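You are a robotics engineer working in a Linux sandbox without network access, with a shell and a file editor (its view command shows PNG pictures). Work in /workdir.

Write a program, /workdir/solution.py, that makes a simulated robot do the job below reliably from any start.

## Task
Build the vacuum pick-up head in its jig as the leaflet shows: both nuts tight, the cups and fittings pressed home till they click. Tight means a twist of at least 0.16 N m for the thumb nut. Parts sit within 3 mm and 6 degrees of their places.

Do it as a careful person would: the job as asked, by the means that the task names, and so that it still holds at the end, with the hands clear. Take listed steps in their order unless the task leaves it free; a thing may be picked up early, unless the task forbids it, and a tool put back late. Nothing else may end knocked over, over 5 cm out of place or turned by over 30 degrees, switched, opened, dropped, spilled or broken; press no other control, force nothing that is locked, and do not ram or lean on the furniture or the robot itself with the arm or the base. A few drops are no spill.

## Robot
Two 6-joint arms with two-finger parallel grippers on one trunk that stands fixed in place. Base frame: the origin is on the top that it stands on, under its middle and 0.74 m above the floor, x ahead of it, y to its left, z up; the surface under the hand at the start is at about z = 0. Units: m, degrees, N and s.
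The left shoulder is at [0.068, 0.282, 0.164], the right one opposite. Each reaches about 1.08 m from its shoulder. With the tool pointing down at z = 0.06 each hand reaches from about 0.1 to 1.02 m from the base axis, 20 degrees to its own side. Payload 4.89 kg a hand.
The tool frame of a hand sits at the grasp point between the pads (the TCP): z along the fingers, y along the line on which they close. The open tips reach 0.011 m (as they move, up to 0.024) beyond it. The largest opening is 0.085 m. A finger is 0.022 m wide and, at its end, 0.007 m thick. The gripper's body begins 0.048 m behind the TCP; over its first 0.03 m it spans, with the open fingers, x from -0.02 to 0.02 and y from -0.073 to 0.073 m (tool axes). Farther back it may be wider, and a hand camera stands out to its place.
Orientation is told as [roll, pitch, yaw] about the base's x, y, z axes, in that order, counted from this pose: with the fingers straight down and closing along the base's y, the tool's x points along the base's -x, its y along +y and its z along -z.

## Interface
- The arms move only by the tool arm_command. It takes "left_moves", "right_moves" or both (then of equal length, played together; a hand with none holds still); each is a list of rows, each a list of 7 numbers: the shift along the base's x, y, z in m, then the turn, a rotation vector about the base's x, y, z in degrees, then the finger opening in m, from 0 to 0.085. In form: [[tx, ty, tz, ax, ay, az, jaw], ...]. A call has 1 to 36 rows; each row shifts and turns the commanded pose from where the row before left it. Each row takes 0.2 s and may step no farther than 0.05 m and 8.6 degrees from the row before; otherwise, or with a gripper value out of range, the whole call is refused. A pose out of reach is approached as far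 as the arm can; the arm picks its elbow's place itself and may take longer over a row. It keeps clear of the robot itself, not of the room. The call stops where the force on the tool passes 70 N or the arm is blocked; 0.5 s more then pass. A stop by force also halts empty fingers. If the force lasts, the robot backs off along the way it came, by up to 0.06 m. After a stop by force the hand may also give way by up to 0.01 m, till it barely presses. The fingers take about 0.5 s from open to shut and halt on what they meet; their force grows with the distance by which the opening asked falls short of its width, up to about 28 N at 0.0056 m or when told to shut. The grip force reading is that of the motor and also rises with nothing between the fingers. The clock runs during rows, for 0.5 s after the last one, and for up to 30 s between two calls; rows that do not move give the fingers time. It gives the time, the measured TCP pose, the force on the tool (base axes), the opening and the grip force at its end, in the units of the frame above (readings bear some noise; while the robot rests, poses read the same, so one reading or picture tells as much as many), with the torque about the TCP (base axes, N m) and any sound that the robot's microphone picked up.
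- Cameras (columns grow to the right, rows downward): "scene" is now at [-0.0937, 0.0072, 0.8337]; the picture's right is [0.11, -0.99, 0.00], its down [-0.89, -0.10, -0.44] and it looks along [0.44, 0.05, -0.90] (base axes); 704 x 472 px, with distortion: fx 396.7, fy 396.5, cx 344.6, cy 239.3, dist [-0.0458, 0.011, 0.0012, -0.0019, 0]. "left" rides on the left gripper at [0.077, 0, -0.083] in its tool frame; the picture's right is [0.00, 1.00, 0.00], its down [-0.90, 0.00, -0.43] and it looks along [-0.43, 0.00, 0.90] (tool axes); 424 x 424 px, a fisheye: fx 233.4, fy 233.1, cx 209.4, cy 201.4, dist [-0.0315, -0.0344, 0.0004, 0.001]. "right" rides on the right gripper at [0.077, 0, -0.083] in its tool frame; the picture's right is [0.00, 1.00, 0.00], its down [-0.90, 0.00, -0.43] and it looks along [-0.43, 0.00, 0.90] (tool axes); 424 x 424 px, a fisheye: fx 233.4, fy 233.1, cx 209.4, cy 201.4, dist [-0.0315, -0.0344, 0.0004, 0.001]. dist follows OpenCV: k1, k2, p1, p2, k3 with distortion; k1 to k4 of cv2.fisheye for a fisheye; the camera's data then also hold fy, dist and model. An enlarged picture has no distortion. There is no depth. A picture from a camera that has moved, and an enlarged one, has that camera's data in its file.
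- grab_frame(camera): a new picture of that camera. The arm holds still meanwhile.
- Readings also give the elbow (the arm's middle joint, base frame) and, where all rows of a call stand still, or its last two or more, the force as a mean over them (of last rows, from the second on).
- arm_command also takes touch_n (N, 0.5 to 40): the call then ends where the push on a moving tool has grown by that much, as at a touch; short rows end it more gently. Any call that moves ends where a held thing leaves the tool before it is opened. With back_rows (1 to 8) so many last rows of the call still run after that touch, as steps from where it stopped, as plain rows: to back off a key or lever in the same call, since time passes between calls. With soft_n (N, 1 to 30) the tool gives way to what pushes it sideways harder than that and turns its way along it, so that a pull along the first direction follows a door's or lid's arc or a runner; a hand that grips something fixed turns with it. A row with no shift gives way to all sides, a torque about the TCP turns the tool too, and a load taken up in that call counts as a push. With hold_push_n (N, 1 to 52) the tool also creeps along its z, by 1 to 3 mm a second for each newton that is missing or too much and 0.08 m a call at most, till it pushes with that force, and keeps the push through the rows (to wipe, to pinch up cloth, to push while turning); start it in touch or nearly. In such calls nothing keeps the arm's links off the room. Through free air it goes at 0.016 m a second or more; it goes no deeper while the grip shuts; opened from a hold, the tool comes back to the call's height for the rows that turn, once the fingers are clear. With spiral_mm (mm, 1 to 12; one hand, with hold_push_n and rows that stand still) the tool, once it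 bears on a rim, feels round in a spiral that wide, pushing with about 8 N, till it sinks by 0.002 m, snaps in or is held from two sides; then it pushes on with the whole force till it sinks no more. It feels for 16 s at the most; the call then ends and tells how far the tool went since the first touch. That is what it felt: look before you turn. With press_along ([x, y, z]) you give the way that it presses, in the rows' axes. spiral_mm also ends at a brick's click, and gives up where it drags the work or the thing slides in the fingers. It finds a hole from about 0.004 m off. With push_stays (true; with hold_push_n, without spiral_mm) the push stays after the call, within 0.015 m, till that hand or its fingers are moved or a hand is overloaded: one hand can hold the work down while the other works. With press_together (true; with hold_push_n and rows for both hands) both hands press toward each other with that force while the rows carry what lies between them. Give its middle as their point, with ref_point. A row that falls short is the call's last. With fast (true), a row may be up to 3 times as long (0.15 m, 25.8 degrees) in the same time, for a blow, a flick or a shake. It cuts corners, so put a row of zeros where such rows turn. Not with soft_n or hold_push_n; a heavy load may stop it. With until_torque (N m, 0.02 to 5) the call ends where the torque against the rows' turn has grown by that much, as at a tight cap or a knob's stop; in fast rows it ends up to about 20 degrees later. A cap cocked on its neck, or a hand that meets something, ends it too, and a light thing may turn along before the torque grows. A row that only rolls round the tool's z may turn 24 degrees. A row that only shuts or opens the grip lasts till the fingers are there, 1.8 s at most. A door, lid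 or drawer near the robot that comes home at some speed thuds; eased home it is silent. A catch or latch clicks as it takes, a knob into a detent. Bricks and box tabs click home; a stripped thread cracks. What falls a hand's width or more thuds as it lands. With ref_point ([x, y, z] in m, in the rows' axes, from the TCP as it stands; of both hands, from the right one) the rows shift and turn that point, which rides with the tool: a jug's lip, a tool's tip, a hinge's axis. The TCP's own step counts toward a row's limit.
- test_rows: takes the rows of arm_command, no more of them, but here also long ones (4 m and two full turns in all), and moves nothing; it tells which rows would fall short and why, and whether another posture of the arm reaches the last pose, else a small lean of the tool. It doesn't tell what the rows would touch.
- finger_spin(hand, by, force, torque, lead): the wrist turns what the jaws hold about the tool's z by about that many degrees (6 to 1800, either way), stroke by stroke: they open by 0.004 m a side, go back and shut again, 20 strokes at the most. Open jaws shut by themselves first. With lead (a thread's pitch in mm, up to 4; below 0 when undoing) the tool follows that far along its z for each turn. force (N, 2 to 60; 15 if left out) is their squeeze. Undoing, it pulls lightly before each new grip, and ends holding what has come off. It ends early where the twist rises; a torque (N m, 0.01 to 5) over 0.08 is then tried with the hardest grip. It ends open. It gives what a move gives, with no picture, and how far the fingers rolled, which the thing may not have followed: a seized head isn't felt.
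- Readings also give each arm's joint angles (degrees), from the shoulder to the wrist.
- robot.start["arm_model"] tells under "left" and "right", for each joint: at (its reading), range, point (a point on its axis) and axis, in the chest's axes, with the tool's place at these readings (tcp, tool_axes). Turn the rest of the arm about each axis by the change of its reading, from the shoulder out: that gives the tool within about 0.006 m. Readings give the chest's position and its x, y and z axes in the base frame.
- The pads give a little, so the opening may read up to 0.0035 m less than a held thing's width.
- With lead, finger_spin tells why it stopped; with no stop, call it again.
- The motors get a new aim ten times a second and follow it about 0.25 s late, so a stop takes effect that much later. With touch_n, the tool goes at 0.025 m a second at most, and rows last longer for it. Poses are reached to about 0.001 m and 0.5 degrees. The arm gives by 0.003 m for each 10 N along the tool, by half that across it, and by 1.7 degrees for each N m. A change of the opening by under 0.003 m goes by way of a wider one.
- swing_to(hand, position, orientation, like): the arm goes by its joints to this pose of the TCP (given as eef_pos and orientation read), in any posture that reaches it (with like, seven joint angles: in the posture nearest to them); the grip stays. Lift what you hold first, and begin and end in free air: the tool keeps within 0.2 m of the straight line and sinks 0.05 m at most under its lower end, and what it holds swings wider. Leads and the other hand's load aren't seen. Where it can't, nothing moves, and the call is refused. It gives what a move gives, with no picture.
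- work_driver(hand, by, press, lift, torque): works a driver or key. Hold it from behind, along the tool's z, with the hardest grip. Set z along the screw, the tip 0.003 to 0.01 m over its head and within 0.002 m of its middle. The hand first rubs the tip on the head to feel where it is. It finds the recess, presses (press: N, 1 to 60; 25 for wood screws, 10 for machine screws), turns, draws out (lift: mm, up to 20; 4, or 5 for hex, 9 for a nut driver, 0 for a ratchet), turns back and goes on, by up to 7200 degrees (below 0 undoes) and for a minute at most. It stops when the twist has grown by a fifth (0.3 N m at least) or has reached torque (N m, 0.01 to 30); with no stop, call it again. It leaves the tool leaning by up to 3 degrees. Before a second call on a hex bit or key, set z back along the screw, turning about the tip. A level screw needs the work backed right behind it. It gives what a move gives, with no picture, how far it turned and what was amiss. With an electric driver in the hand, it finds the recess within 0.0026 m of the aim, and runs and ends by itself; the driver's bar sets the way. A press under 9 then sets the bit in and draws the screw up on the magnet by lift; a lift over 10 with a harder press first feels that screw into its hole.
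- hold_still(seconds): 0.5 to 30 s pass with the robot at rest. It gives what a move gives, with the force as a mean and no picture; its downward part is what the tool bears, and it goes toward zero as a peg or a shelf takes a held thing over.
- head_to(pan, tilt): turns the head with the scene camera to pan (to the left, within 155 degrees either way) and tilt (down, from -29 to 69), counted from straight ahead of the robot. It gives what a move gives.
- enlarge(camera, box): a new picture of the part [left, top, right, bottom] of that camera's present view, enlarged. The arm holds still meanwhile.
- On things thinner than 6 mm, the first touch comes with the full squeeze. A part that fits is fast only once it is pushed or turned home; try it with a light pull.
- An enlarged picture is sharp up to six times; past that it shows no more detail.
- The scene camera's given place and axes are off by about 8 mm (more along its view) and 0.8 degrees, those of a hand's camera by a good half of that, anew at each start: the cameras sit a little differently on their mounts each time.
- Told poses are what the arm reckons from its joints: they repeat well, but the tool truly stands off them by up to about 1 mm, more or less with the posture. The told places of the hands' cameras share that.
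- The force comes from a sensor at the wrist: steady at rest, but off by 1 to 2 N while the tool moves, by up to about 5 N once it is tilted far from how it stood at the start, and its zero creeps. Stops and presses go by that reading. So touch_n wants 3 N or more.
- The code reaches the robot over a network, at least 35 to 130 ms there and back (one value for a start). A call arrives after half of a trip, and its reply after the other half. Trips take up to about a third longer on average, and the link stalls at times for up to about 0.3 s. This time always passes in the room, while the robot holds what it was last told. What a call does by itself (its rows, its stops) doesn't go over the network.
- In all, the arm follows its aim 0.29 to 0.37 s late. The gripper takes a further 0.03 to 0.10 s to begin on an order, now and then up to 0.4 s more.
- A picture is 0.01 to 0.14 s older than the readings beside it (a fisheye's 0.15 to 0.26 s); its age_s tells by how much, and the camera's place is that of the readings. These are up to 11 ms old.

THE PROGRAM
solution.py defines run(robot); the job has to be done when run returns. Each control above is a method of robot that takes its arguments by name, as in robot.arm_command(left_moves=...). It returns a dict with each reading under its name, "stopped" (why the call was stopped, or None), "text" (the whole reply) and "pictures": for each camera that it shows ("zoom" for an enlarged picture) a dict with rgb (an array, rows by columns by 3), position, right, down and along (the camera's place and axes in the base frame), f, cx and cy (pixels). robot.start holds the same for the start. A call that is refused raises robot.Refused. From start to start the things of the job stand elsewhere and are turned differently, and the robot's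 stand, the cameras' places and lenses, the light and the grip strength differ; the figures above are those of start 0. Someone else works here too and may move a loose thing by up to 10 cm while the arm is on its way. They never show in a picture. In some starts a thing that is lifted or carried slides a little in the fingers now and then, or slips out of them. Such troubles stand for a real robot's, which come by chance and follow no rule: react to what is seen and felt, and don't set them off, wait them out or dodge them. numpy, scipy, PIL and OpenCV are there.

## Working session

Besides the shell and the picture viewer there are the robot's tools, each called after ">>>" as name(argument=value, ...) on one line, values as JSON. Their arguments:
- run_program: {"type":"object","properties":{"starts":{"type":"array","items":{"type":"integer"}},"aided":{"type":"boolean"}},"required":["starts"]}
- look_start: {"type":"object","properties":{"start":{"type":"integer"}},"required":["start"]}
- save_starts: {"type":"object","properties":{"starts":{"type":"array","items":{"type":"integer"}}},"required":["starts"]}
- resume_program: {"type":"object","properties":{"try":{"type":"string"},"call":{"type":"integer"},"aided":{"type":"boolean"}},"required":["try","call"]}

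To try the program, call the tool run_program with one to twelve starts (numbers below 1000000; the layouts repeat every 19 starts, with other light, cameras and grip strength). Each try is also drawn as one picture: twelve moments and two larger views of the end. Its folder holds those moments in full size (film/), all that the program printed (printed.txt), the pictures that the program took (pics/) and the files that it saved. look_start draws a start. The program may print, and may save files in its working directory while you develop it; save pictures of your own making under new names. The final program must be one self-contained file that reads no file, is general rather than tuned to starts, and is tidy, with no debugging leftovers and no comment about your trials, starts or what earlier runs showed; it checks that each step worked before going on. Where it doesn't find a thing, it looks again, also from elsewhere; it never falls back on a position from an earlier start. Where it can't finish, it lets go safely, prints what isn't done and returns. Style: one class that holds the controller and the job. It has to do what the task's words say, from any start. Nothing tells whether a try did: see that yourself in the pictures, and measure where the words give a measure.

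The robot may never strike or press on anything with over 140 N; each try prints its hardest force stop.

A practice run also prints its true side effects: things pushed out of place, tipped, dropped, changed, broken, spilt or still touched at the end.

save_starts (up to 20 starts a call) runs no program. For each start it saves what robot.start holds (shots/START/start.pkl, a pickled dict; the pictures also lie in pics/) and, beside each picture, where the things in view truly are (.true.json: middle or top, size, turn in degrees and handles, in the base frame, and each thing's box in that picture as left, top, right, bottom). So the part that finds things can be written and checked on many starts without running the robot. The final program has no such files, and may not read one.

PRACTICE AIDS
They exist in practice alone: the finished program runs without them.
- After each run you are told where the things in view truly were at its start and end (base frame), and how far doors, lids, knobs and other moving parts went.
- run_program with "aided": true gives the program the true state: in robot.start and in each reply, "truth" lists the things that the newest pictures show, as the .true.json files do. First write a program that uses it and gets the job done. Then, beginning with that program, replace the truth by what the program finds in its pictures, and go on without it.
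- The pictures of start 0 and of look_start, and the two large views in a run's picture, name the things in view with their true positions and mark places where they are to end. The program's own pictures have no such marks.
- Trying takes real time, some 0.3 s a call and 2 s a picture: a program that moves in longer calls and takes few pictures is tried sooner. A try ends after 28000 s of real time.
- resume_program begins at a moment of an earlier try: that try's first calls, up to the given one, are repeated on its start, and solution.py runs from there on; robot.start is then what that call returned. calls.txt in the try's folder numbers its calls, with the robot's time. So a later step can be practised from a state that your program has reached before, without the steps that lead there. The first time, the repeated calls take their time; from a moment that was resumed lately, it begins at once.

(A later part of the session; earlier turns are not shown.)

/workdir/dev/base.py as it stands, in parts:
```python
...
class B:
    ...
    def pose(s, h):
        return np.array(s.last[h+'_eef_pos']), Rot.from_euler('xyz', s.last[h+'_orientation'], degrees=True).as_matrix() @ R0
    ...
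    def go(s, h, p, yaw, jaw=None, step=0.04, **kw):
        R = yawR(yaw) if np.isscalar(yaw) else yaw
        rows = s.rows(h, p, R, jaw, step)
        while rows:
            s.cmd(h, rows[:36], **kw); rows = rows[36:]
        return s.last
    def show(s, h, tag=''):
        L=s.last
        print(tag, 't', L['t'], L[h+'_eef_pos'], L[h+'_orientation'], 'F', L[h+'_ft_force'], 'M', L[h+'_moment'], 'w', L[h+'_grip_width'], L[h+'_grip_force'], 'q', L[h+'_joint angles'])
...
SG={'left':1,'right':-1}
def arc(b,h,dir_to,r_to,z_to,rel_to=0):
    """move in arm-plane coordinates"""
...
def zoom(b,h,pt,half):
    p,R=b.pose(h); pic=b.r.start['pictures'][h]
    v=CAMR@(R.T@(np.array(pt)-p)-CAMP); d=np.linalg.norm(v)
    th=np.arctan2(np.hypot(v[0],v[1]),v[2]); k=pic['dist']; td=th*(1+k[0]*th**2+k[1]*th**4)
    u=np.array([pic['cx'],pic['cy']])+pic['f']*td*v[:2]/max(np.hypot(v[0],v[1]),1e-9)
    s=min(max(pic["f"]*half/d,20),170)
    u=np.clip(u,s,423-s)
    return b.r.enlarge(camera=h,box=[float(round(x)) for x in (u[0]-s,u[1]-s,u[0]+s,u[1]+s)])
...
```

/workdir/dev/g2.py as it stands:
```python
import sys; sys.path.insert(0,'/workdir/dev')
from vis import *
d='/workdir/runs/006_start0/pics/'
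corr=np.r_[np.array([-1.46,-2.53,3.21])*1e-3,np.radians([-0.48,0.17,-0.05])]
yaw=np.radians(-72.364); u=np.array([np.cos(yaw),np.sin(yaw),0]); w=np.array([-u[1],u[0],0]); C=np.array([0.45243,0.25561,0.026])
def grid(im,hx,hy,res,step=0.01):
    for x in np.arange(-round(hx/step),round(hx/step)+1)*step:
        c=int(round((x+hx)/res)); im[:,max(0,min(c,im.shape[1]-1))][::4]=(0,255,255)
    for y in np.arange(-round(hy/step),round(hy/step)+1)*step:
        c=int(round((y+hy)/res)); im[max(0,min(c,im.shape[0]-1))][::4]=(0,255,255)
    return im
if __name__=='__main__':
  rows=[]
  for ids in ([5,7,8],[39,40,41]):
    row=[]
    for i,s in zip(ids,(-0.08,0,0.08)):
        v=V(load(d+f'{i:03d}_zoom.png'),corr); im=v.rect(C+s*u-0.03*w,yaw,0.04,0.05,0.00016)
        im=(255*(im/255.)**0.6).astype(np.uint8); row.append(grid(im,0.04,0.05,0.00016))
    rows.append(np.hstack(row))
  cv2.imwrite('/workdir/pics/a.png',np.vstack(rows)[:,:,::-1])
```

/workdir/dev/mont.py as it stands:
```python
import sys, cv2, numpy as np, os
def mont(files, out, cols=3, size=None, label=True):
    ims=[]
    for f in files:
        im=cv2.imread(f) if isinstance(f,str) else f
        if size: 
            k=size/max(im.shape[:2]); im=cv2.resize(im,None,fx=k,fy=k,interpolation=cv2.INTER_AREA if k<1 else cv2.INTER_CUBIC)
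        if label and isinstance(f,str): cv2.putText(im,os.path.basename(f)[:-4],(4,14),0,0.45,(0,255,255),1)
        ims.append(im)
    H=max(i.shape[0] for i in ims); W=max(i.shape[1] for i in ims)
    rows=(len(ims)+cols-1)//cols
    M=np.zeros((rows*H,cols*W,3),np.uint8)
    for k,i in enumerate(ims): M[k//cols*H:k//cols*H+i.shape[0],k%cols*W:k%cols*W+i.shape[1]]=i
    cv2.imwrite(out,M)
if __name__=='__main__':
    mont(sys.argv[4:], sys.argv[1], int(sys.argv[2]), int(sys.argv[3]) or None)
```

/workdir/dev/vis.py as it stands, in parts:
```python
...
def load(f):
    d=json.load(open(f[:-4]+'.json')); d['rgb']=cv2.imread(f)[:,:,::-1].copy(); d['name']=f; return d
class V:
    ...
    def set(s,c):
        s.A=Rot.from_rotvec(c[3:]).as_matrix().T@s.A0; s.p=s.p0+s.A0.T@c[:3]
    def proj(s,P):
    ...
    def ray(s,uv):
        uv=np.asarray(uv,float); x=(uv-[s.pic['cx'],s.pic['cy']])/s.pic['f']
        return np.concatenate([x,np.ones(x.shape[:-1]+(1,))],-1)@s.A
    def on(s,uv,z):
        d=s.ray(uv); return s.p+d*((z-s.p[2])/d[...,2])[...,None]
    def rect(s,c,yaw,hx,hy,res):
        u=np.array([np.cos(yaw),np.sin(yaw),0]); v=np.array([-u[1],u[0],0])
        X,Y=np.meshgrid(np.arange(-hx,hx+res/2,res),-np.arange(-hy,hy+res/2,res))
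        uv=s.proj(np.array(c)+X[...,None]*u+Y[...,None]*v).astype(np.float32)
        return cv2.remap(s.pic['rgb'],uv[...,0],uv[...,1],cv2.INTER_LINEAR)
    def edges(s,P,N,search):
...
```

View /workdir/pics/a.png

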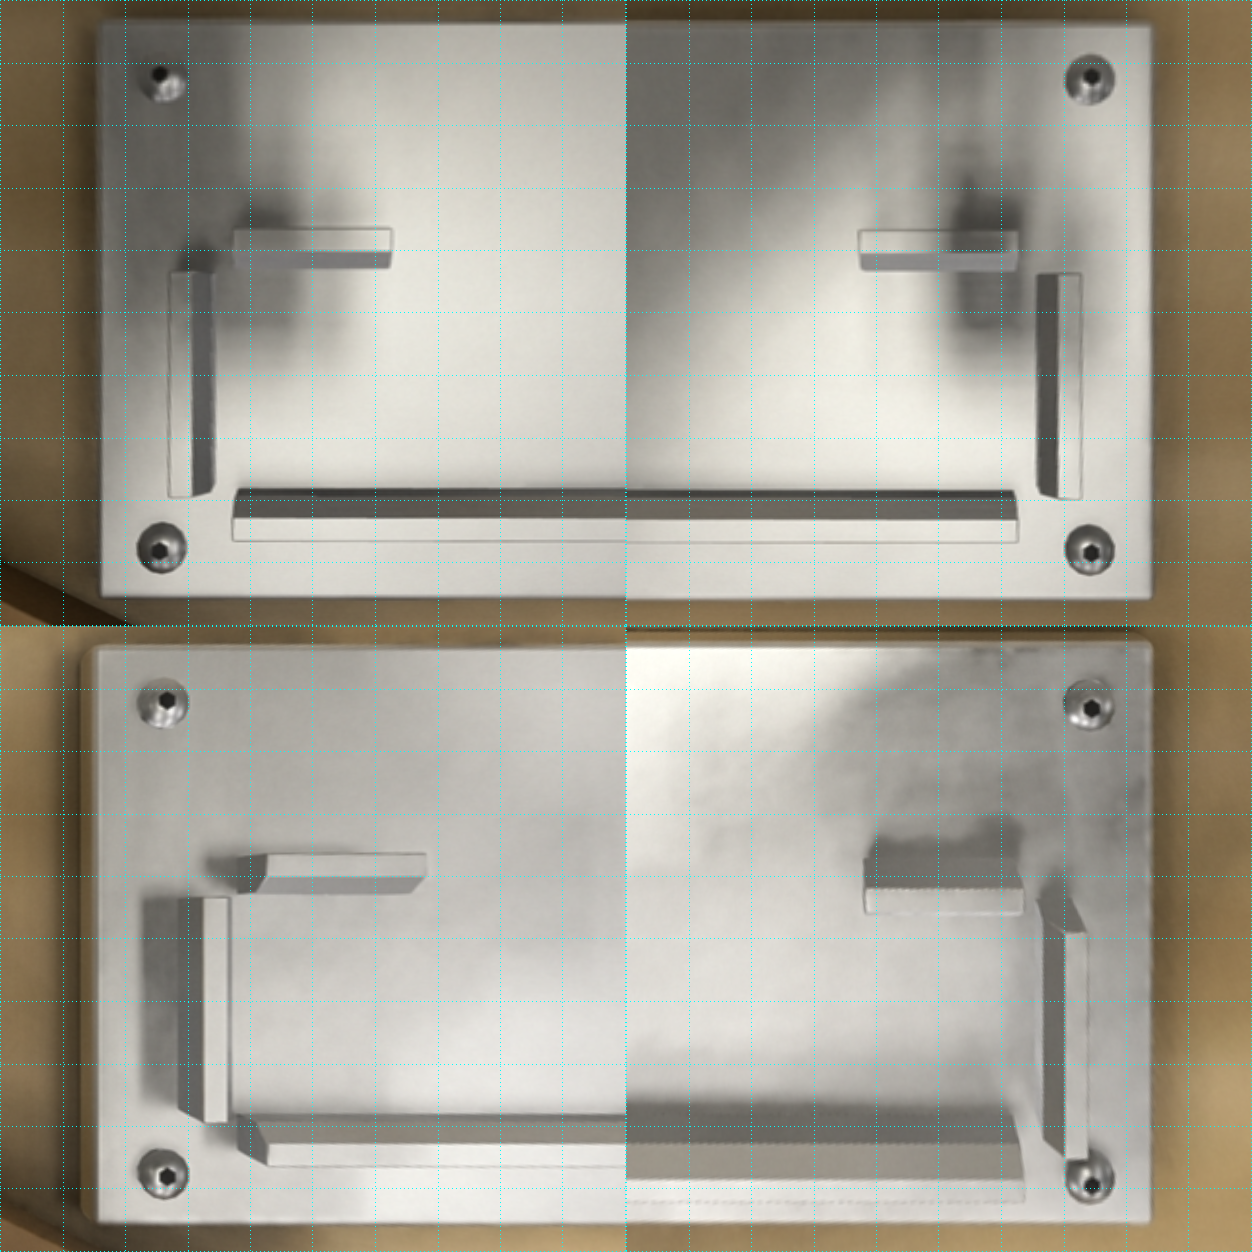

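```bash
cd /workdir; cat > dev/g5.py <<'EOF'
import sys; sys.path.insert(0,'/workdir/dev')
from vis import *
from g2 import grid, corr, d
v=V(load('/workdir/runs/002_start0/pics/001_zoom.png'))
a,b=v.on([74,409],0),v.on([559,457],0); print('leaflet foot',a,b)
# top corners: assume same y as the foot
for uv,f in (([70,23],a),([638,71],b)):
    r=v.ray(uv); t=(f[1]-v.p[1])/r[1]; print('top',v.p+t*r)
ra,rb=v.ray([70,23]),v.ray([638,71])
for z in (0.2,0.22,0.24,0.26,0.28): print(z,v.on([70,23],z),v.on([638,71],z),np.linalg.norm(v.on([70,23],z)-v.on([638,71],z)),np.linalg.norm(a-b))
# right-hand calibration on the cover's outline + holes
ids=[84,85,87,91,92,93,98,99,100]
vs=[V(load(d+f'{i:03d}_zoom.png')) for i in ids]
def frame(x):
    u=np.array([np.cos(x[8]),np.sin(x[8]),0]); return np.array([x[6],x[7],0.02]),u,np.array([-u[1],u[0],0])
x=np.r_[np.zeros(6),0.391,-0.212,np.radians(-108),0.112,0.015]
for search in (0.007,0.004,0.002,0.001,0.001):
    c,u,w=frame(x); obs=[]
    for v in vs:
        v.set(x[:6])
        for ax,sg in ((0,1),(0,-1),(1,1),(1,-1)):
            t=np.linspace(-0.85,0.85,12 if ax==0 else 60)[:,None]
            P=c+sg*x[9]*u+t*x[10]*w if ax==0 else c+sg*x[10]*w+t*x[9]*u
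            N=np.tile(sg*(u if ax==0 else w),(len(P),1))
            if (v.p-P[0])@N[0]>0: continue
            e,ok,g=v.edges(P,N,search); obs.append((v,ax,sg,e[ok]))
    def res(x):
        c,u,w=frame(x); out=[]
        for v,ax,sg,e in obs:
            v.set(x[:6]); out.append(((v.on(e,0.02)-c)@(u if ax==0 else w)*sg-x[9+ax])*1000)
        return np.concatenate(out+[x[:3]*10,x[3:6]*10])
    x=least_squares(res,x,x_scale=1e-3,loss='cauchy',f_scale=search*200).x; print(np.round(x[:3]*1e3,2),np.round(np.degrees(x[3:6]),2),x[6:8],np.degrees(x[8]),x[9:],np.median(abs(res(x))))
np.save('/workdir/dev/corrR.npy',x[:6])
c,u,w=frame(x); row=[]
for v,s in zip(vs[:3],(-0.08,0,0.08)):
    v.set(x[:6]); row.append(grid(v.rect(c+s*u,x[8],0.04,0.02,0.00016),0.04,0.02,0.00016))
top=np.hstack(row)
# profiles: project on the vertical plane through the axis
row=[]
for i0,i1,z in ((105,119,0.035),(109,123,0.048),(112,126,0.047),(116,129,0.033),(144,154,0.045),(147,158,0.026)):
    a=V(load(d+f'{i0:03d}_zoom.png'),x[:6]); b=V(load(d+f'{i1:03d}_zoom.png'),x[:6])
    ctr={105:(196,221),109:(192,215),112:(199,219),116:(198,220),144:(192,228),147:(196,222)}[i0]
    P=a.on(np.array(ctr)*424/380,z); dirv=P-b.p; dirv[2]=0; dirv/=np.linalg.norm(dirv); side=np.array([dirv[1],-dirv[0],0])
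    print(i0,P, 'elev',np.degrees(np.arctan2(b.p[2]-0.025,np.linalg.norm((P-b.p)[:2]))))
    X,Z=np.meshgrid(np.arange(-0.015,0.015,0.00012),np.arange(0.065,-0.005,-0.00012))
    uv=b.proj(np.array([P[0],P[1],0])+X[...,None]*side+Z[...,None]*[0,0,1]).astype(np.float32)
    im=cv2.remap(b.pic['rgb'],uv[...,0],uv[...,1],cv2.INTER_LINEAR)
    for z in np.arange(0,0.061,0.005): im[int((0.065-z)/0.00012),::4]=(0,255,255)
    for xx in np.arange(-0.01,0.011,0.005): im[::4,int((xx+0.015)/0.00012)]=(0,255,255)
    row.append(im)
bot=np.hstack(row); W=min(top.shape[1],bot.shape[1])
cv2.imwrite('/workdir/pics/a.png',np.vstack([top[:,:W],bot[:,:W]])[:,:,::-1])
EOF
python3 dev/g5.py
```

```text
leaflet foot [0.52566966 0.26965859 0.        ] [ 5.20068525e-01 -1.52836447e-01 -1.11022302e-16]
top [0.7158025  0.26965859 0.2313623 ]
top [ 0.65629154 -0.15283645  0.27025034]
0.2 [0.75795138 0.28332418 0.2       ] [ 0.74979973 -0.17278963  0.2       ] 0.4561866520382958 0.4225321599604075
0.22 [0.73107269 0.27460952 0.22      ] [ 0.72317831 -0.16710904  0.22      ] 0.44178909319220794 0.4225321599604075
0.24 [0.704194   0.26589485 0.24      ] [ 0.69655689 -0.16142844  0.24      ] 0.42739153434612 0.4225321599604075
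0.26 [0.6773153  0.25718019 0.26      ] [ 0.66993547 -0.15574785  0.26      ] 0.4129939755000321 0.4225321599604075
0.28 [0.65043661 0.24846552 0.28      ] [ 0.64331405 -0.15006725  0.28      ] 0.3985964166539442 0.4225321599604075
[-1.83 -3.95  3.29] [-0.26  0.25  0.37] [ 0.39037128 -0.21190857] -108.02004026162685 [0.11124403 0.01485202] 0.0481970803256071
[-1.4  -2.3   3.68] [0.26 0.12 0.22] [ 0.39028396 -0.21239308] -107.96983544885973 [0.11145476 0.01486319] 0.034149227245783634
[-1.13 -1.96  3.81] [0.37 0.04 0.23] [ 0.39024722 -0.21248353] -108.03183115573145 [0.11145675 0.01486118] 0.047534758399415435
[-1.06 -1.8   3.8 ] [0.41 0.01 0.23] [ 0.39024672 -0.21250759] -108.03509998176314 [0.11148759 0.01487001] 0.04840102491379672
[-1.09 -1.73  3.81] [0.44 0.02 0.22] [ 0.39024963 -0.21252374] -108.03058091580637 [0.11150059 0.01486921] 0.046967337959072375
105 [ 0.27036755 -0.19304043  0.035     ] elev 51.58689509909433
109 [ 0.26292403 -0.23827502  0.048     ] elev 52.05188856169081
112 [ 0.24798009 -0.32919837  0.047     ] elev 50.78902943398484
116 [ 0.21907321 -0.184941    0.033     ] elev 51.81588579183817
144 [0.15282134 0.16453327 0.045     ] elev 51.741819755198485
147 [0.10567012 0.18734343 0.026     ] elev 51.71369168808031
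```

View /workdir/pics/a.png

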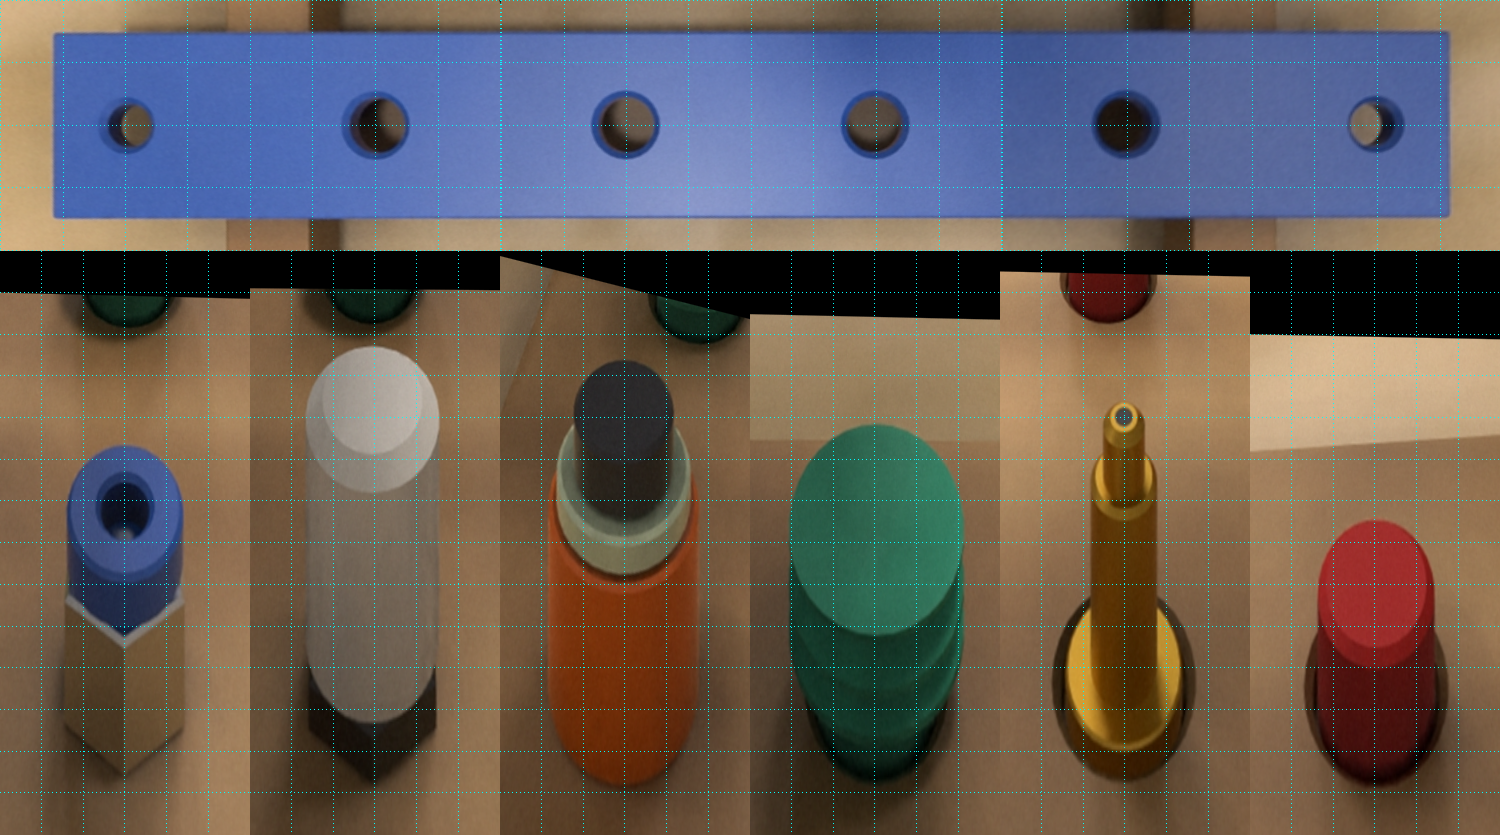

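```bash
cd /workdir; cat > dev/e4.py <<'EOF'
def run(robot):
    b=B(robot)
    T={}
    for t in robot.start['truth']: T.setdefault(t['name'],[]).append(t)
    for h in ('left','right'):
        p,R=b.pose(h); b.go(h,[p[0]-0.05,p[1],0.40],R)
    arc(b,'left',10,0.42,0.42); arc(b,'left',166,0.50,0.45); b.show('left')
    arc(b,'right',-10,0.42,0.42); arc(b,'right',-166,0.50,0.45); b.show('right')
    robot.grab_frame(camera='scene')
    robot.grab_frame(camera='left'); robot.grab_frame(camera='right')
    for pan,tilt in ((120,40),(-120,40),(0,66)):
        robot.head_to(pan=pan,tilt=tilt); r=robot.grab_frame(camera='scene')
    pic=r['pictures']['scene']; A=np.array([pic['right'],pic['down'],pic['along']])
    for ys in ((0.5,-0.03),(0.03,-0.5)):
        v=(np.array([[x,y,0] for x in (0.04,0.54) for y in ys])-pic['position'])@A.T
        uv=v[:,:2]/v[:,2:]*pic['f']+[pic['cx'],pic['cy']]
        robot.enlarge(camera='scene',box=[float(round(x)) for x in (*uv.min(0),*uv.max(0))])
    for h,names in (('right',['cup stem','stem buffer']),('left',['suction cup','air fitting'])):
        s=-SG[h]
        arc(b,h,s*10,0.42,0.35); arc(b,h,s*50,0.5,0.2)
        for n in names:
            P=np.array(T[n][0]['centre']); P[1]=np.clip(P[1],-0.26,0.26); P=np.array(T[n][0]['centre'])
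            q=P+[0,0,0.09]; q[1]=np.clip(q[1],-0.25,0.25)
            b.go(h,q,s*100,jaw=0.035); zoom(b,h,P,0.09); zoom(b,h,P,0.03)
        b.go(h,[0.33,0.03,0.16],s*70); zoom(b,h,[0.35,0.0,0.0],0.11); robot.grab_frame(camera=h)
        b.go(h,[0.42,0.2*s,0.16],s*70); robot.grab_frame(camera=h)
        if h=='right':
            arc(b,h,s*10,0.42,0.42); arc(b,h,-166*s,0.50,0.45)
EOF
cat dev/base.py dev/e4.py > solution.py
```

```text
(no output)
```

>>> run_program(starts=[1,4,9,10,13,15], aided=true)

```text
start 1: the program ran to its end; ended at 82 s after 45 calls; force stops 0; side effects: none; picture: runs/007_start1/film.png
truly, at the start (base frame, m): vacuum manifold middle [0.436, 0.253, 0.021], turned -72.0 degrees; cover plate middle [0.359, -0.286, 0.017], turned -65.0 degrees; cup stem middle [0.162, 0.32, 0.028], turned -81.0 degrees; cup stem middle [0.169, 0.274, 0.028], turned -81.0 degrees; stem buffer middle [0.125, 0.221, 0.018], turned -81.0 degrees; cup stem middle [0.177, 0.229, 0.028], turned -81.0 degrees; stem buffer middle [0.132, 0.175, 0.018], turned -81.0 degrees; cup stem middle [0.184, 0.183, 0.028], turned -81.0 degrees; suction cup middle [0.086, -0.141, 0.022], turned -58.0 degrees; suction cup middle [0.11, -0.18, 0.022], turned -58.0 degrees; suction cup middle [0.134, -0.219, 0.022], turned -58.0 degrees; suction cup middle [0.159, -0.258, 0.022], turned -58.0 degrees; air fitting middle [0.179, -0.191, 0.021], turned -58.0 degrees; air fitting middle [0.13, -0.113, 0.021], turned -58.0 degrees; vacuum sensor middle [0.203, -0.23, 0.027], turned -58.0 degrees; exhaust silencer middle [0.154, -0.152, 0.027], turned -58.0 degrees
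truly, at the end (base frame, m): vacuum manifold middle [0.436, 0.253, 0.021], turned -72.0 degrees; cover plate middle [0.359, -0.286, 0.017], turned -65.0 degrees; stem buffer middle [0.111, 0.312, 0.018], turned -81.0 degrees; stem buffer middle [0.118, 0.266, 0.018], turned -81.0 degrees; cup stem middle [0.169, 0.274, 0.028], turned -81.0 degrees; stem buffer middle [0.125, 0.221, 0.018], turned -81.0 degrees; cup stem middle [0.177, 0.229, 0.028], turned -81.0 degrees; stem buffer middle [0.132, 0.175, 0.018], turned -81.0 degrees; cup stem middle [0.184, 0.183, 0.028], turned -81.0 degrees; suction cup middle [0.086, -0.141, 0.022], turned -58.0 degrees; suction cup middle [0.11, -0.18, 0.022], turned -58.0 degrees; suction cup middle [0.134, -0.219, 0.022], turned -58.0 degrees; suction cup middle [0.159, -0.258, 0.022], turned -58.0 degrees; air fitting middle [0.179, -0.191, 0.021], turned -58.0 degrees; air fitting middle [0.13, -0.113, 0.021], turned -58.0 degrees; vacuum sensor middle [0.203, -0.23, 0.027], turned -58.0 degrees
 t 11.2 [-0.393, 0.6715, 0.4512] [-0.2, 0.3, 166.1] F [0.2, 0.0, 0.6] M [-0.01, 0.03, 0.01] w 0.0852 0.0 q [-166.1, 3.2, 0.0, 71.2, 74.0, 89.8, 0.0]
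 t 20.5 [-0.3923, -0.6706, 0.4513] [0.1, 0.1, -166.1] F [0.9, 0.0, 0.2] M [0.03, 0.13, 0.0] w 0.0852 0.1 q [-166.1, 2.9, 0.0, 71.5, 74.3, 89.9, 0.0]

start 4: the program ran to its end; ended at 81 s after 45 calls; force stops 0; side effects: none; picture: runs/007_start4/film.png
truly, at the start (base frame, m): vacuum manifold middle [0.382, 0.169, 0.021], turned -107.0 degrees; cover plate middle [0.352, -0.349, 0.017], turned -97.0 degrees; stem buffer middle [0.163, 0.27, 0.018], turned -117.0 degrees; cup stem middle [0.209, 0.247, 0.028], turned -117.0 degrees; stem buffer middle [0.142, 0.229, 0.018], turned -117.0 degrees; cup stem middle [0.188, 0.206, 0.028], turned -117.0 degrees; stem buffer middle [0.121, 0.188, 0.018], turned -117.0 degrees; cup stem middle [0.167, 0.165, 0.028], turned -117.0 degrees; stem buffer middle [0.1, 0.148, 0.018], turned -117.0 degrees; cup stem middle [0.146, 0.124, 0.028], turned -117.0 degrees; suction cup middle [0.203, -0.277, 0.022], turned -103.0 degrees; suction cup middle [0.193, -0.322, 0.022], turned -103.0 degrees; suction cup middle [0.183, -0.367, 0.022], turned -103.0 degrees; suction cup middle [0.173, -0.412, 0.022], turned -103.0 degrees; air fitting middle [0.234, -0.378, 0.021], turned -103.0 degrees; air fitting middle [0.254, -0.288, 0.021], turned -103.0 degrees
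truly, at the end (base frame, m): vacuum manifold middle [0.382, 0.169, 0.021], turned -107.0 degrees; cover plate middle [0.352, -0.349, 0.017], turned -97.0 degrees; stem buffer middle [0.163, 0.27, 0.018], turned -117.0 degrees; cup stem middle [0.209, 0.247, 0.028], turned -117.0 degrees; stem buffer middle [0.142, 0.229, 0.018], turned -117.0 degrees; cup stem middle [0.188, 0.206, 0.028], turned -117.0 degrees; stem buffer middle [0.121, 0.188, 0.018], turned -117.0 degrees; cup stem middle [0.167, 0.165, 0.028], turned -117.0 degrees; stem buffer middle [0.1, 0.148, 0.018], turned -117.0 degrees; cup stem middle [0.146, 0.124, 0.028], turned -117.0 degrees; suction cup middle [0.203, -0.277, 0.022], turned -103.0 degrees; suction cup middle [0.193, -0.322, 0.022], turned -103.0 degrees; suction cup middle [0.183, -0.367, 0.022], turned -103.0 degrees; suction cup middle [0.173, -0.412, 0.022], turned -103.0 degrees; air fitting middle [0.234, -0.378, 0.021], turned -103.0 degrees; air fitting middle [0.254, -0.288, 0.021], turned -103.0 degrees
 t 13.0 [-0.3929, 0.6706, 0.4496] [-0.2, -0.3, 166.2] F [0.6, 0.1, -0.4] M [-0.03, 0.1, 0.0] w 0.0851 0.1 q [-166.1, 2.7, 0.0, 72.1, 75.1, 89.8, 0.0]
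 t 21.7 [-0.3928, -0.6701, 0.4492] [0.2, 0.0, -166.0] F [0.1, 0.4, -0.6] M [-0.06, 0.01, 0.01] w 0.0851 0.1 q [-166.2, 2.8, 0.0, 72.0, 74.9, 89.8, -0.2]

start 9: the program ran to its end; ended at 81 s after 45 calls; force stops 0; side effects: none; picture: runs/007_start9/film.png
truly, at the start (base frame, m): vacuum manifold middle [0.405, 0.267, 0.021], turned -71.0 degrees; cover plate middle [0.436, -0.169, 0.017], turned -88.0 degrees; stem buffer middle [0.093, 0.236, 0.018], turned -100.0 degrees; cup stem middle [0.144, 0.227, 0.028], turned -100.0 degrees; stem buffer middle [0.085, 0.19, 0.018], turned -100.0 degrees; cup stem middle [0.136, 0.181, 0.028], turned -100.0 degrees; suction cup middle [0.188, -0.182, 0.022], turned -103.0 degrees; suction cup middle [0.178, -0.227, 0.022], turned -103.0 degrees; suction cup middle [0.168, -0.272, 0.022], turned -103.0 degrees; suction cup middle [0.157, -0.317, 0.022], turned -103.0 degrees; air fitting middle [0.218, -0.283, 0.021], turned -103.0 degrees; air fitting middle [0.239, -0.194, 0.021], turned -103.0 degrees; vacuum sensor middle [0.208, -0.328, 0.027], turned -103.0 degrees; exhaust silencer middle [0.228, -0.238, 0.027], turned -103.0 degrees; thumb nut middle [0.314, 0.059, 0.008], turned -98.0 degrees; thumb nut middle [0.359, 0.013, 0.008], turned -101.0 degrees
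truly, at the end (base frame, m): vacuum manifold middle [0.405, 0.267, 0.021], turned -71.0 degrees; cover plate middle [0.436, -0.169, 0.017], turned -88.0 degrees; stem buffer middle [0.109, 0.326, 0.018], turned -100.0 degrees; cup stem middle [0.16, 0.317, 0.028], turned -100.0 degrees; stem buffer middle [0.101, 0.281, 0.018], turned -100.0 degrees; cup stem middle [0.152, 0.272, 0.028], turned -100.0 degrees; stem buffer middle [0.093, 0.236, 0.018], turned -100.0 degrees; cup stem middle [0.144, 0.227, 0.028], turned -100.0 degrees; stem buffer middle [0.085, 0.19, 0.018], turned -100.0 degrees; cup stem middle [0.136, 0.181, 0.028], turned -100.0 degrees; suction cup middle [0.188, -0.182, 0.022], turned -103.0 degrees; suction cup middle [0.178, -0.227, 0.022], turned -103.0 degrees; suction cup middle [0.168, -0.272, 0.022], turned -103.0 degrees; suction cup middle [0.157, -0.317, 0.022], turned -103.0 degrees; air fitting middle [0.218, -0.283, 0.021], turned -103.0 degrees; air fitting middle [0.239, -0.194, 0.021], turned -103.0 degrees
 t 12.3 [-0.3918, 0.6717, 0.4484] [0.0, 0.3, 166.1] F [0.4, -0.1, -0.4] M [0.01, 0.06, 0.01] w 0.0852 0.0 q [-165.9, 3.0, 0.0, 71.8, 74.5, 90.0, 0.2]
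 t 21.1 [-0.3929, -0.6701, 0.4488] [0.0, 0.0, -165.7] F [0.1, 0.1, -0.1] M [-0.01, 0.04, 0.0] w 0.0852 0.0 q [-166.1, 2.9, 0.0, 71.9, 74.8, 90.0, -0.4]

start 10: the program ran to its end; ended at 79 s after 45 calls; force stops 0; side effects: none; picture: runs/007_start10/film.png
truly, at the start (base frame, m): vacuum manifold middle [0.425, 0.27, 0.021], turned -121.0 degrees; cover plate middle [0.358, -0.146, 0.017], turned -114.0 degrees; stem buffer middle [0.12, 0.329, 0.018], turned -79.0 degrees; cup stem middle [0.171, 0.339, 0.028], turned -79.0 degrees; stem buffer middle [0.129, 0.284, 0.018], turned -79.0 degrees; cup stem middle [0.18, 0.294, 0.028], turned -79.0 degrees; stem buffer middle [0.138, 0.239, 0.018], turned -79.0 degrees; cup stem middle [0.189, 0.249, 0.028], turned -79.0 degrees; stem buffer middle [0.147, 0.194, 0.018], turned -79.0 degrees; cup stem middle [0.198, 0.204, 0.028], turned -79.0 degrees; suction cup middle [0.109, -0.045, 0.022], turned -91.0 degrees; suction cup middle [0.108, -0.091, 0.022], turned -91.0 degrees; suction cup middle [0.107, -0.137, 0.022], turned -91.0 degrees; suction cup middle [0.106, -0.183, 0.022], turned -91.0 degrees; air fitting middle [0.159, -0.138, 0.021], turned -91.0 degrees; air fitting middle [0.161, -0.046, 0.021], turned -91.0 degrees
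truly, at the end (base frame, m): vacuum manifold middle [0.425, 0.27, 0.021], turned -121.0 degrees; cover plate middle [0.358, -0.146, 0.017], turned -114.0 degrees; stem buffer middle [0.129, 0.284, 0.018], turned -79.0 degrees; cup stem middle [0.18, 0.294, 0.028], turned -79.0 degrees; stem buffer middle [0.138, 0.239, 0.018], turned -79.0 degrees; cup stem middle [0.189, 0.249, 0.028], turned -79.0 degrees; stem buffer middle [0.147, 0.194, 0.018], turned -79.0 degrees; cup stem middle [0.198, 0.204, 0.028], turned -79.0 degrees; suction cup middle [0.109, -0.045, 0.022], turned -91.0 degrees; suction cup middle [0.108, -0.091, 0.022], turned -91.0 degrees; suction cup middle [0.107, -0.137, 0.022], turned -91.0 degrees; suction cup middle [0.106, -0.183, 0.022], turned -91.0 degrees; air fitting middle [0.159, -0.138, 0.021], turned -91.0 degrees; air fitting middle [0.161, -0.046, 0.021], turned -91.0 degrees; vacuum sensor middle [0.158, -0.184, 0.027], turned -91.0 degrees; exhaust silencer middle [0.16, -0.092, 0.027], turned -91.0 degrees
 t 11.6 [-0.3928, 0.6703, 0.4513] [0.0, 0.0, 166.0] F [-0.3, -0.4, -0.2] M [0.06, -0.04, 0.0] w 0.0851 0.1 q [-166.1, 3.0, 0.0, 71.5, 74.4, 90.0, 0.0]
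 t 21.1 [-0.3924, -0.6712, 0.4515] [0.1, 0.2, -166.0] F [-0.3, 0.0, -0.5] M [0.04, -0.07, 0.04] w 0.0851 0.0 q [-166.0, 3.1, 0.0, 71.3, 74.2, 89.9, 0.0]

start 13: the program ran to its end; ended at 84 s after 45 calls; force stops 0; side effects: none; picture: runs/007_start13/film.png
truly, at the start (base frame, m): vacuum manifold middle [0.47, 0.262, 0.021], turned -85.0 degrees; cover plate middle [0.461, -0.172, 0.017], turned -76.0 degrees; stem buffer middle [0.222, 0.409, 0.018], turned -107.0 degrees; cup stem middle [0.272, 0.394, 0.028], turned -107.0 degrees; stem buffer middle [0.208, 0.365, 0.018], turned -107.0 degrees; cup stem middle [0.258, 0.35, 0.028], turned -107.0 degrees; stem buffer middle [0.195, 0.321, 0.018], turned -107.0 degrees; cup stem middle [0.245, 0.306, 0.028], turned -107.0 degrees; stem buffer middle [0.182, 0.277, 0.018], turned -107.0 degrees; cup stem middle [0.232, 0.262, 0.028], turned -107.0 degrees; suction cup middle [0.092, -0.051, 0.022], turned -81.0 degrees; suction cup middle [0.099, -0.096, 0.022], turned -81.0 degrees; suction cup middle [0.106, -0.141, 0.022], turned -81.0 degrees; suction cup middle [0.113, -0.187, 0.022], turned -81.0 degrees; air fitting middle [0.157, -0.133, 0.021], turned -81.0 degrees; air fitting middle [0.143, -0.042, 0.021], turned -81.0 degrees
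truly, at the end (base frame, m): vacuum manifold middle [0.47, 0.262, 0.021], turned -85.0 degrees; cover plate middle [0.461, -0.172, 0.017], turned -76.0 degrees; stem buffer middle [0.182, 0.277, 0.018], turned -107.0 degrees; suction cup middle [0.092, -0.051, 0.022], turned -81.0 degrees; suction cup middle [0.099, -0.096, 0.022], turned -81.0 degrees; suction cup middle [0.106, -0.141, 0.022], turned -81.0 degrees; suction cup middle [0.113, -0.187, 0.022], turned -81.0 degrees; air fitting middle [0.157, -0.133, 0.021], turned -81.0 degrees; air fitting middle [0.143, -0.042, 0.021], turned -81.0 degrees; vacuum sensor middle [0.165, -0.179, 0.027], turned -81.0 degrees; exhaust silencer middle [0.15, -0.088, 0.027], turned -81.0 degrees; thumb nut middle [0.335, 0.123, 0.008], turned -70.0 degrees; thumb nut middle [0.365, -0.033, 0.008], turned -130.0 degrees; plate rest middle [0.461, -0.172, 0.007], turned -76.0 degrees; leaflet middle [0.624, 0.035, 0.133], turned -90.0 degrees; fitting board middle [0.128, -0.115, 0.007], turned -81.0 degrees
 t 11.9 [-0.3924, 0.6708, 0.449] [-0.1, 0.0, 166.3] F [0.7, 0.2, -0.5] M [-0.03, 0.12, 0.01] w 0.0853 0.0 q [-166.0, 2.8, 0.0, 72.0, 74.9, 89.9, 0.3]
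 t 22.9 [-0.3922, -0.6707, 0.4491] [-0.1, 0.1, -166.1] F [-0.4, -0.2, 0.1] M [0.03, -0.07, 0.0] w 0.0853 0.2 q [-166.0, 2.9, 0.0, 71.9, 74.7, 90.1, 0.1]

start 15: the program ran to its end; ended at 79 s after 45 calls; force stops 0; side effects: none; picture: runs/007_start15/film.png
truly, at the start (base frame, m): vacuum manifold middle [0.408, 0.326, 0.021], turned -67.0 degrees; cover plate middle [0.372, -0.218, 0.017], turned -104.0 degrees; cup stem middle [0.151, 0.301, 0.028], turned -94.0 degrees; cup stem middle [0.148, 0.255, 0.028], turned -94.0 degrees; stem buffer middle [0.092, 0.213, 0.018], turned -94.0 degrees; cup stem middle [0.144, 0.209, 0.028], turned -94.0 degrees; stem buffer middle [0.089, 0.167, 0.018], turned -94.0 degrees; cup stem middle [0.141, 0.163, 0.028], turned -94.0 degrees; suction cup middle [0.22, -0.141, 0.022], turned -96.0 degrees; suction cup middle [0.215, -0.186, 0.022], turned -96.0 degrees; suction cup middle [0.211, -0.232, 0.022], turned -96.0 degrees; suction cup middle [0.206, -0.278, 0.022], turned -96.0 degrees; air fitting middle [0.262, -0.237, 0.021], turned -96.0 degrees; air fitting middle [0.272, -0.146, 0.021], turned -96.0 degrees; vacuum sensor middle [0.258, -0.283, 0.027], turned -96.0 degrees; exhaust silencer middle [0.267, -0.192, 0.027], turned -96.0 degrees
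truly, at the end (base frame, m): vacuum manifold middle [0.408, 0.326, 0.021], turned -67.0 degrees; cover plate middle [0.372, -0.218, 0.017], turned -104.0 degrees; stem buffer middle [0.099, 0.305, 0.018], turned -94.0 degrees; cup stem middle [0.151, 0.301, 0.028], turned -94.0 degrees; stem buffer middle [0.096, 0.259, 0.018], turned -94.0 degrees; cup stem middle [0.148, 0.255, 0.028], turned -94.0 degrees; stem buffer middle [0.092, 0.213, 0.018], turned -94.0 degrees; cup stem middle [0.144, 0.209, 0.028], turned -94.0 degrees; stem buffer middle [0.089, 0.167, 0.018], turned -94.0 degrees; cup stem middle [0.141, 0.163, 0.028], turned -94.0 degrees; suction cup middle [0.22, -0.141, 0.022], turned -96.0 degrees; suction cup middle [0.215, -0.186, 0.022], turned -96.0 degrees; suction cup middle [0.211, -0.232, 0.022], turned -96.0 degrees; suction cup middle [0.206, -0.278, 0.022], turned -96.0 degrees; air fitting middle [0.262, -0.237, 0.021], turned -96.0 degrees; air fitting middle [0.272, -0.146, 0.021], turned -96.0 degrees
 t 12.1 [-0.3921, 0.6716, 0.4489] [-0.1, 0.2, 166.1] F [-0.4, 0.6, 0.1] M [-0.08, -0.06, 0.01] w 0.0853 0.1 q [-166.0, 3.0, 0.0, 71.8, 74.7, 89.9, 0.2]
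 t 21.2 [-0.3929, -0.6697, 0.4498] [0.2, 0.0, -166.5] F [0.0, 0.0, -0.5] M [0.04, -0.04, 0.0] w 0.0853 0.0 q [-166.2, 2.8, 0.0, 71.9, 74.7, 89.8, 0.3]
```

```bash
cd /workdir; ls runs; d=$(ls -d runs/* | tail -1); ls $d/pics/*.png | xargs -n1 basename | sed 's/.png//' | tr '\n' ' '; grep STOP runs/*/printed.txt
```

```text
002_start0
003_start0
004_start0
005_start0
006_start0
007_start1
007_start10
007_start13
007_start15
007_start4
007_start9
000_left 000_right 000_scene 009_scene 010_left 011_right 013_scene 015_scene 017_scene 018_zoom 019_zoom 024_zoom 025_zoom 028_zoom 029_zoom 031_zoom 032_right 034_right 044_zoom 045_zoom 047_zoom 048_zoom 050_zoom 051_left 054_left 
```

```bash
cd /workdir; d=runs/007_start13/pics; python3 dev/mont.py pics/a.png 3 520 $d/{013,015,017}_scene.png runs/007_start{1,4,10}/pics/018_zoom.png runs/007_start{9,13,15}/pics/019_zoom.png;  python3 dev/mont.py pics/b.png 6 270 runs/007_start{1,4,9,10,13,15}/pics/024_zoom.png runs/007_start{1,4,9,10,13,15}/pics/047_zoom.png runs/007_start{1,4,9,10,13,15}/pics/031_zoom.png
```

```text
[ WARN:0@0.057] global loadsave.cpp:275 findDecoder imread_('runs/007_start4/pics/018_zoom.png'): can't open/read file: check file path/integrity
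Traceback (most recent call last):
  File "/workdir/dev/mont.py", line 16, in <module>
    mont(sys.argv[4:], sys.argv[1], int(sys.argv[2]), int(sys.argv[3]) or None)
    ~~~~^^^^^^^^^^^^^^^^^^^^^^^^^^^^^^^^^^^^^^^^^^^^^^^^^^^^^^^^^^^^^^^^^^^^^^^
  File "/workdir/dev/mont.py", line 7, in mont
    k=size/max(im.shape[:2]); im=cv2.resize(im,None,fx=k,fy=k,interpolation=cv2.INTER_AREA if k<1 else cv2.INTER_CUBIC)
               ^^^^^^^^
AttributeError: 'NoneType' object has no attribute 'shape'
[ WARN:0@0.016] global loadsave.cpp:275 findDecoder imread_('runs/007_start4/pics/024_zoom.png'): can't open/read file: check file path/integrity
Traceback (most recent call last):
  File "/workdir/dev/mont.py", line 16, in <module>
    mont(sys.argv[4:], sys.argv[1], int(sys.argv[2]), int(sys.argv[3]) or None)
    ~~~~^^^^^^^^^^^^^^^^^^^^^^^^^^^^^^^^^^^^^^^^^^^^^^^^^^^^^^^^^^^^^^^^^^^^^^^
  File "/workdir/dev/mont.py", line 7, in mont
    k=size/max(im.shape[:2]); im=cv2.resize(im,None,fx=k,fy=k,interpolation=cv2.INTER_AREA if k<1 else cv2.INTER_CUBIC)
               ^^^^^^^^
AttributeError: 'NoneType' object has no attribute 'shape'
```

View /workdir/pics/a.png

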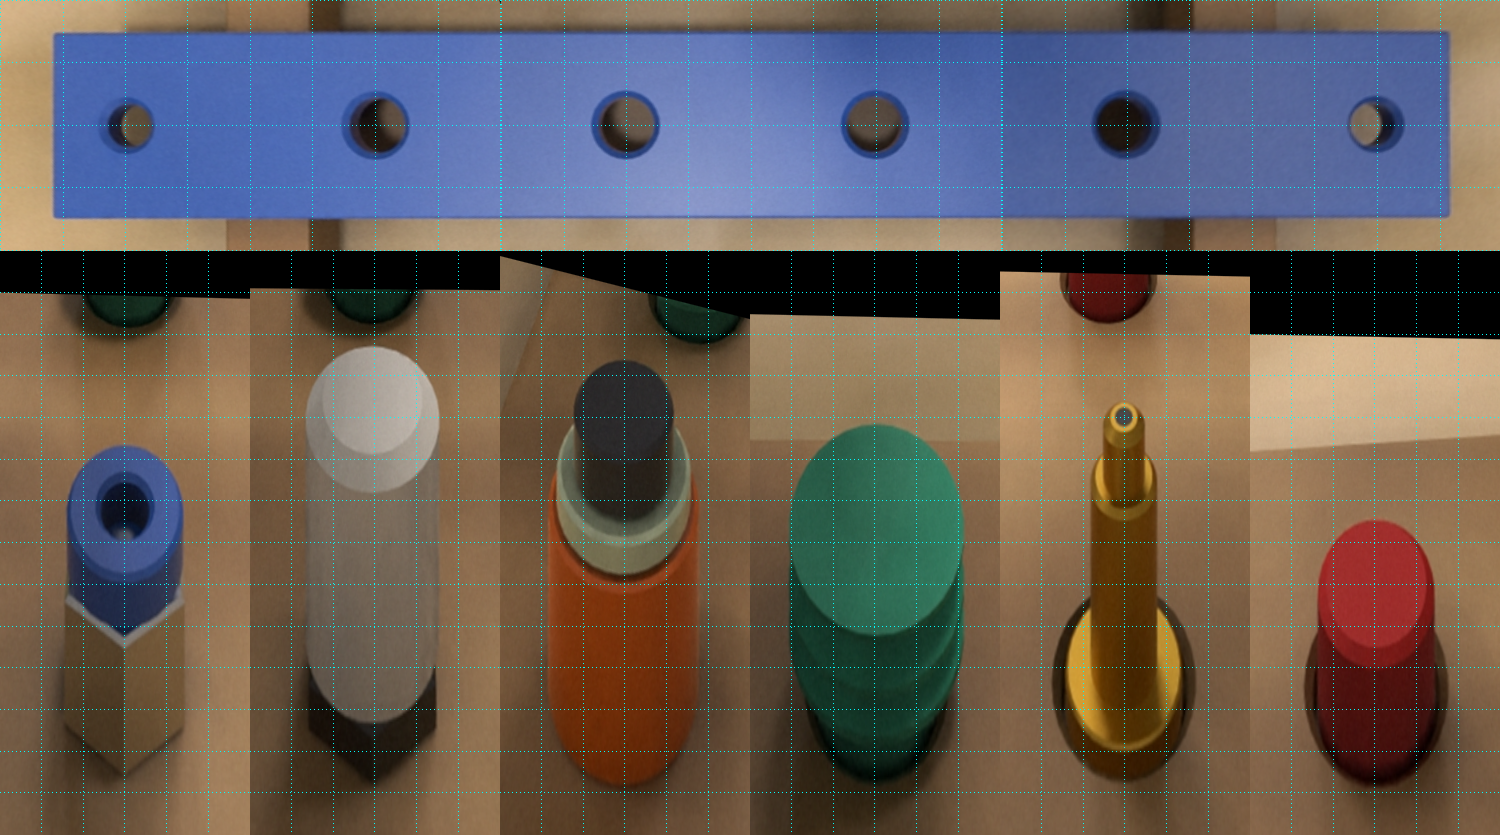

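View /workdir/pics/b.png

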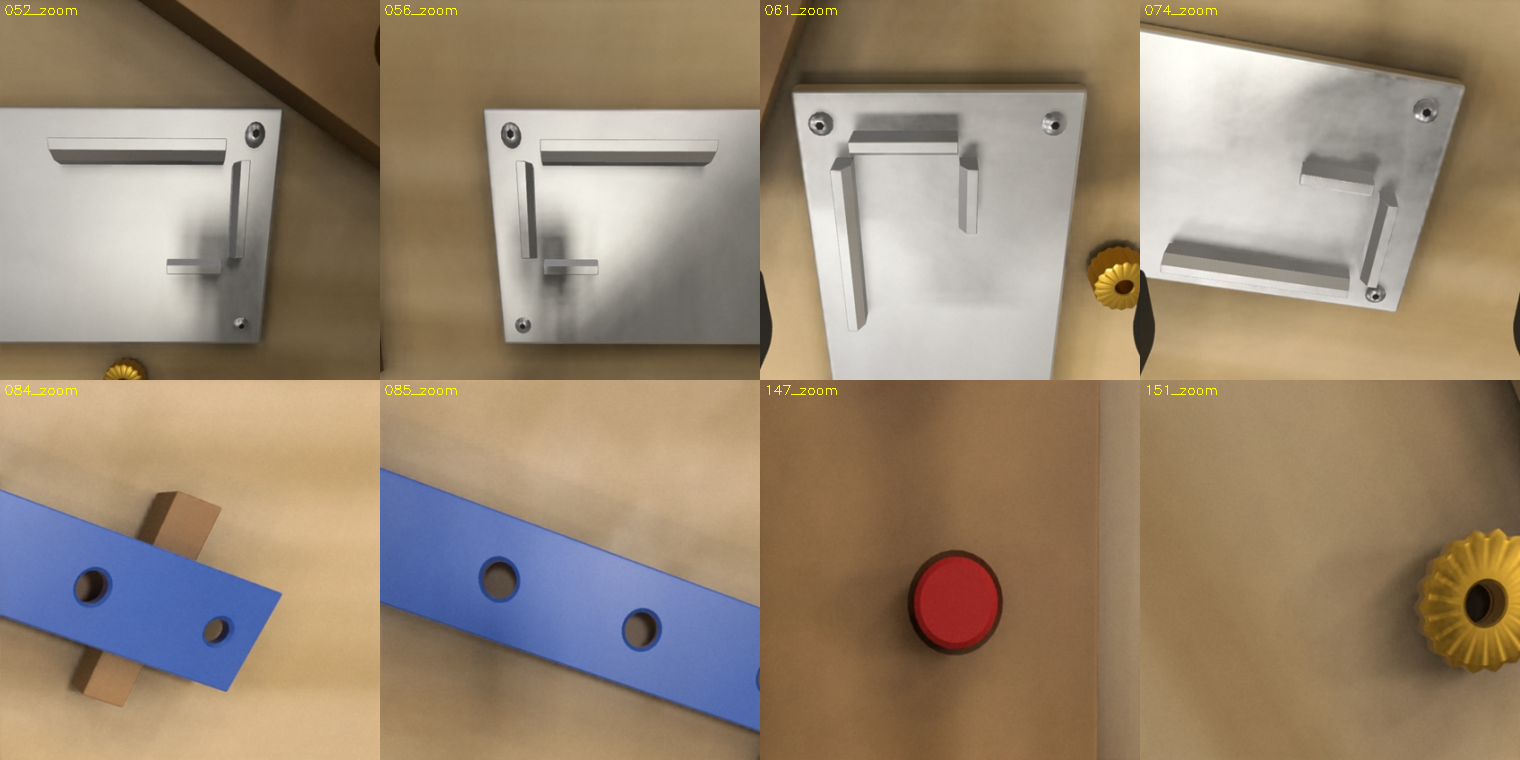

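```bash
cd /workdir; python3 - <<'EOF'
import sys,glob; sys.path.insert(0,'dev')
from mont import mont
S=(1,4,9,10,13,15)
Z={s:sorted(glob.glob(f'runs/007_start{s}/pics/*zoom.png')) for s in S}
sc=sorted(glob.glob('runs/007_start13/pics/*scene.png'))
mont(sc[2:5]+[Z[s][0] for s in S[:3]]+[Z[s][1] for s in S[3:]],'pics/a.png',3,480)
mont([Z[s][k] for k in (2,9,6) for s in S],'pics/b.png',6,250)
EOF
```

```text
(no output)
```

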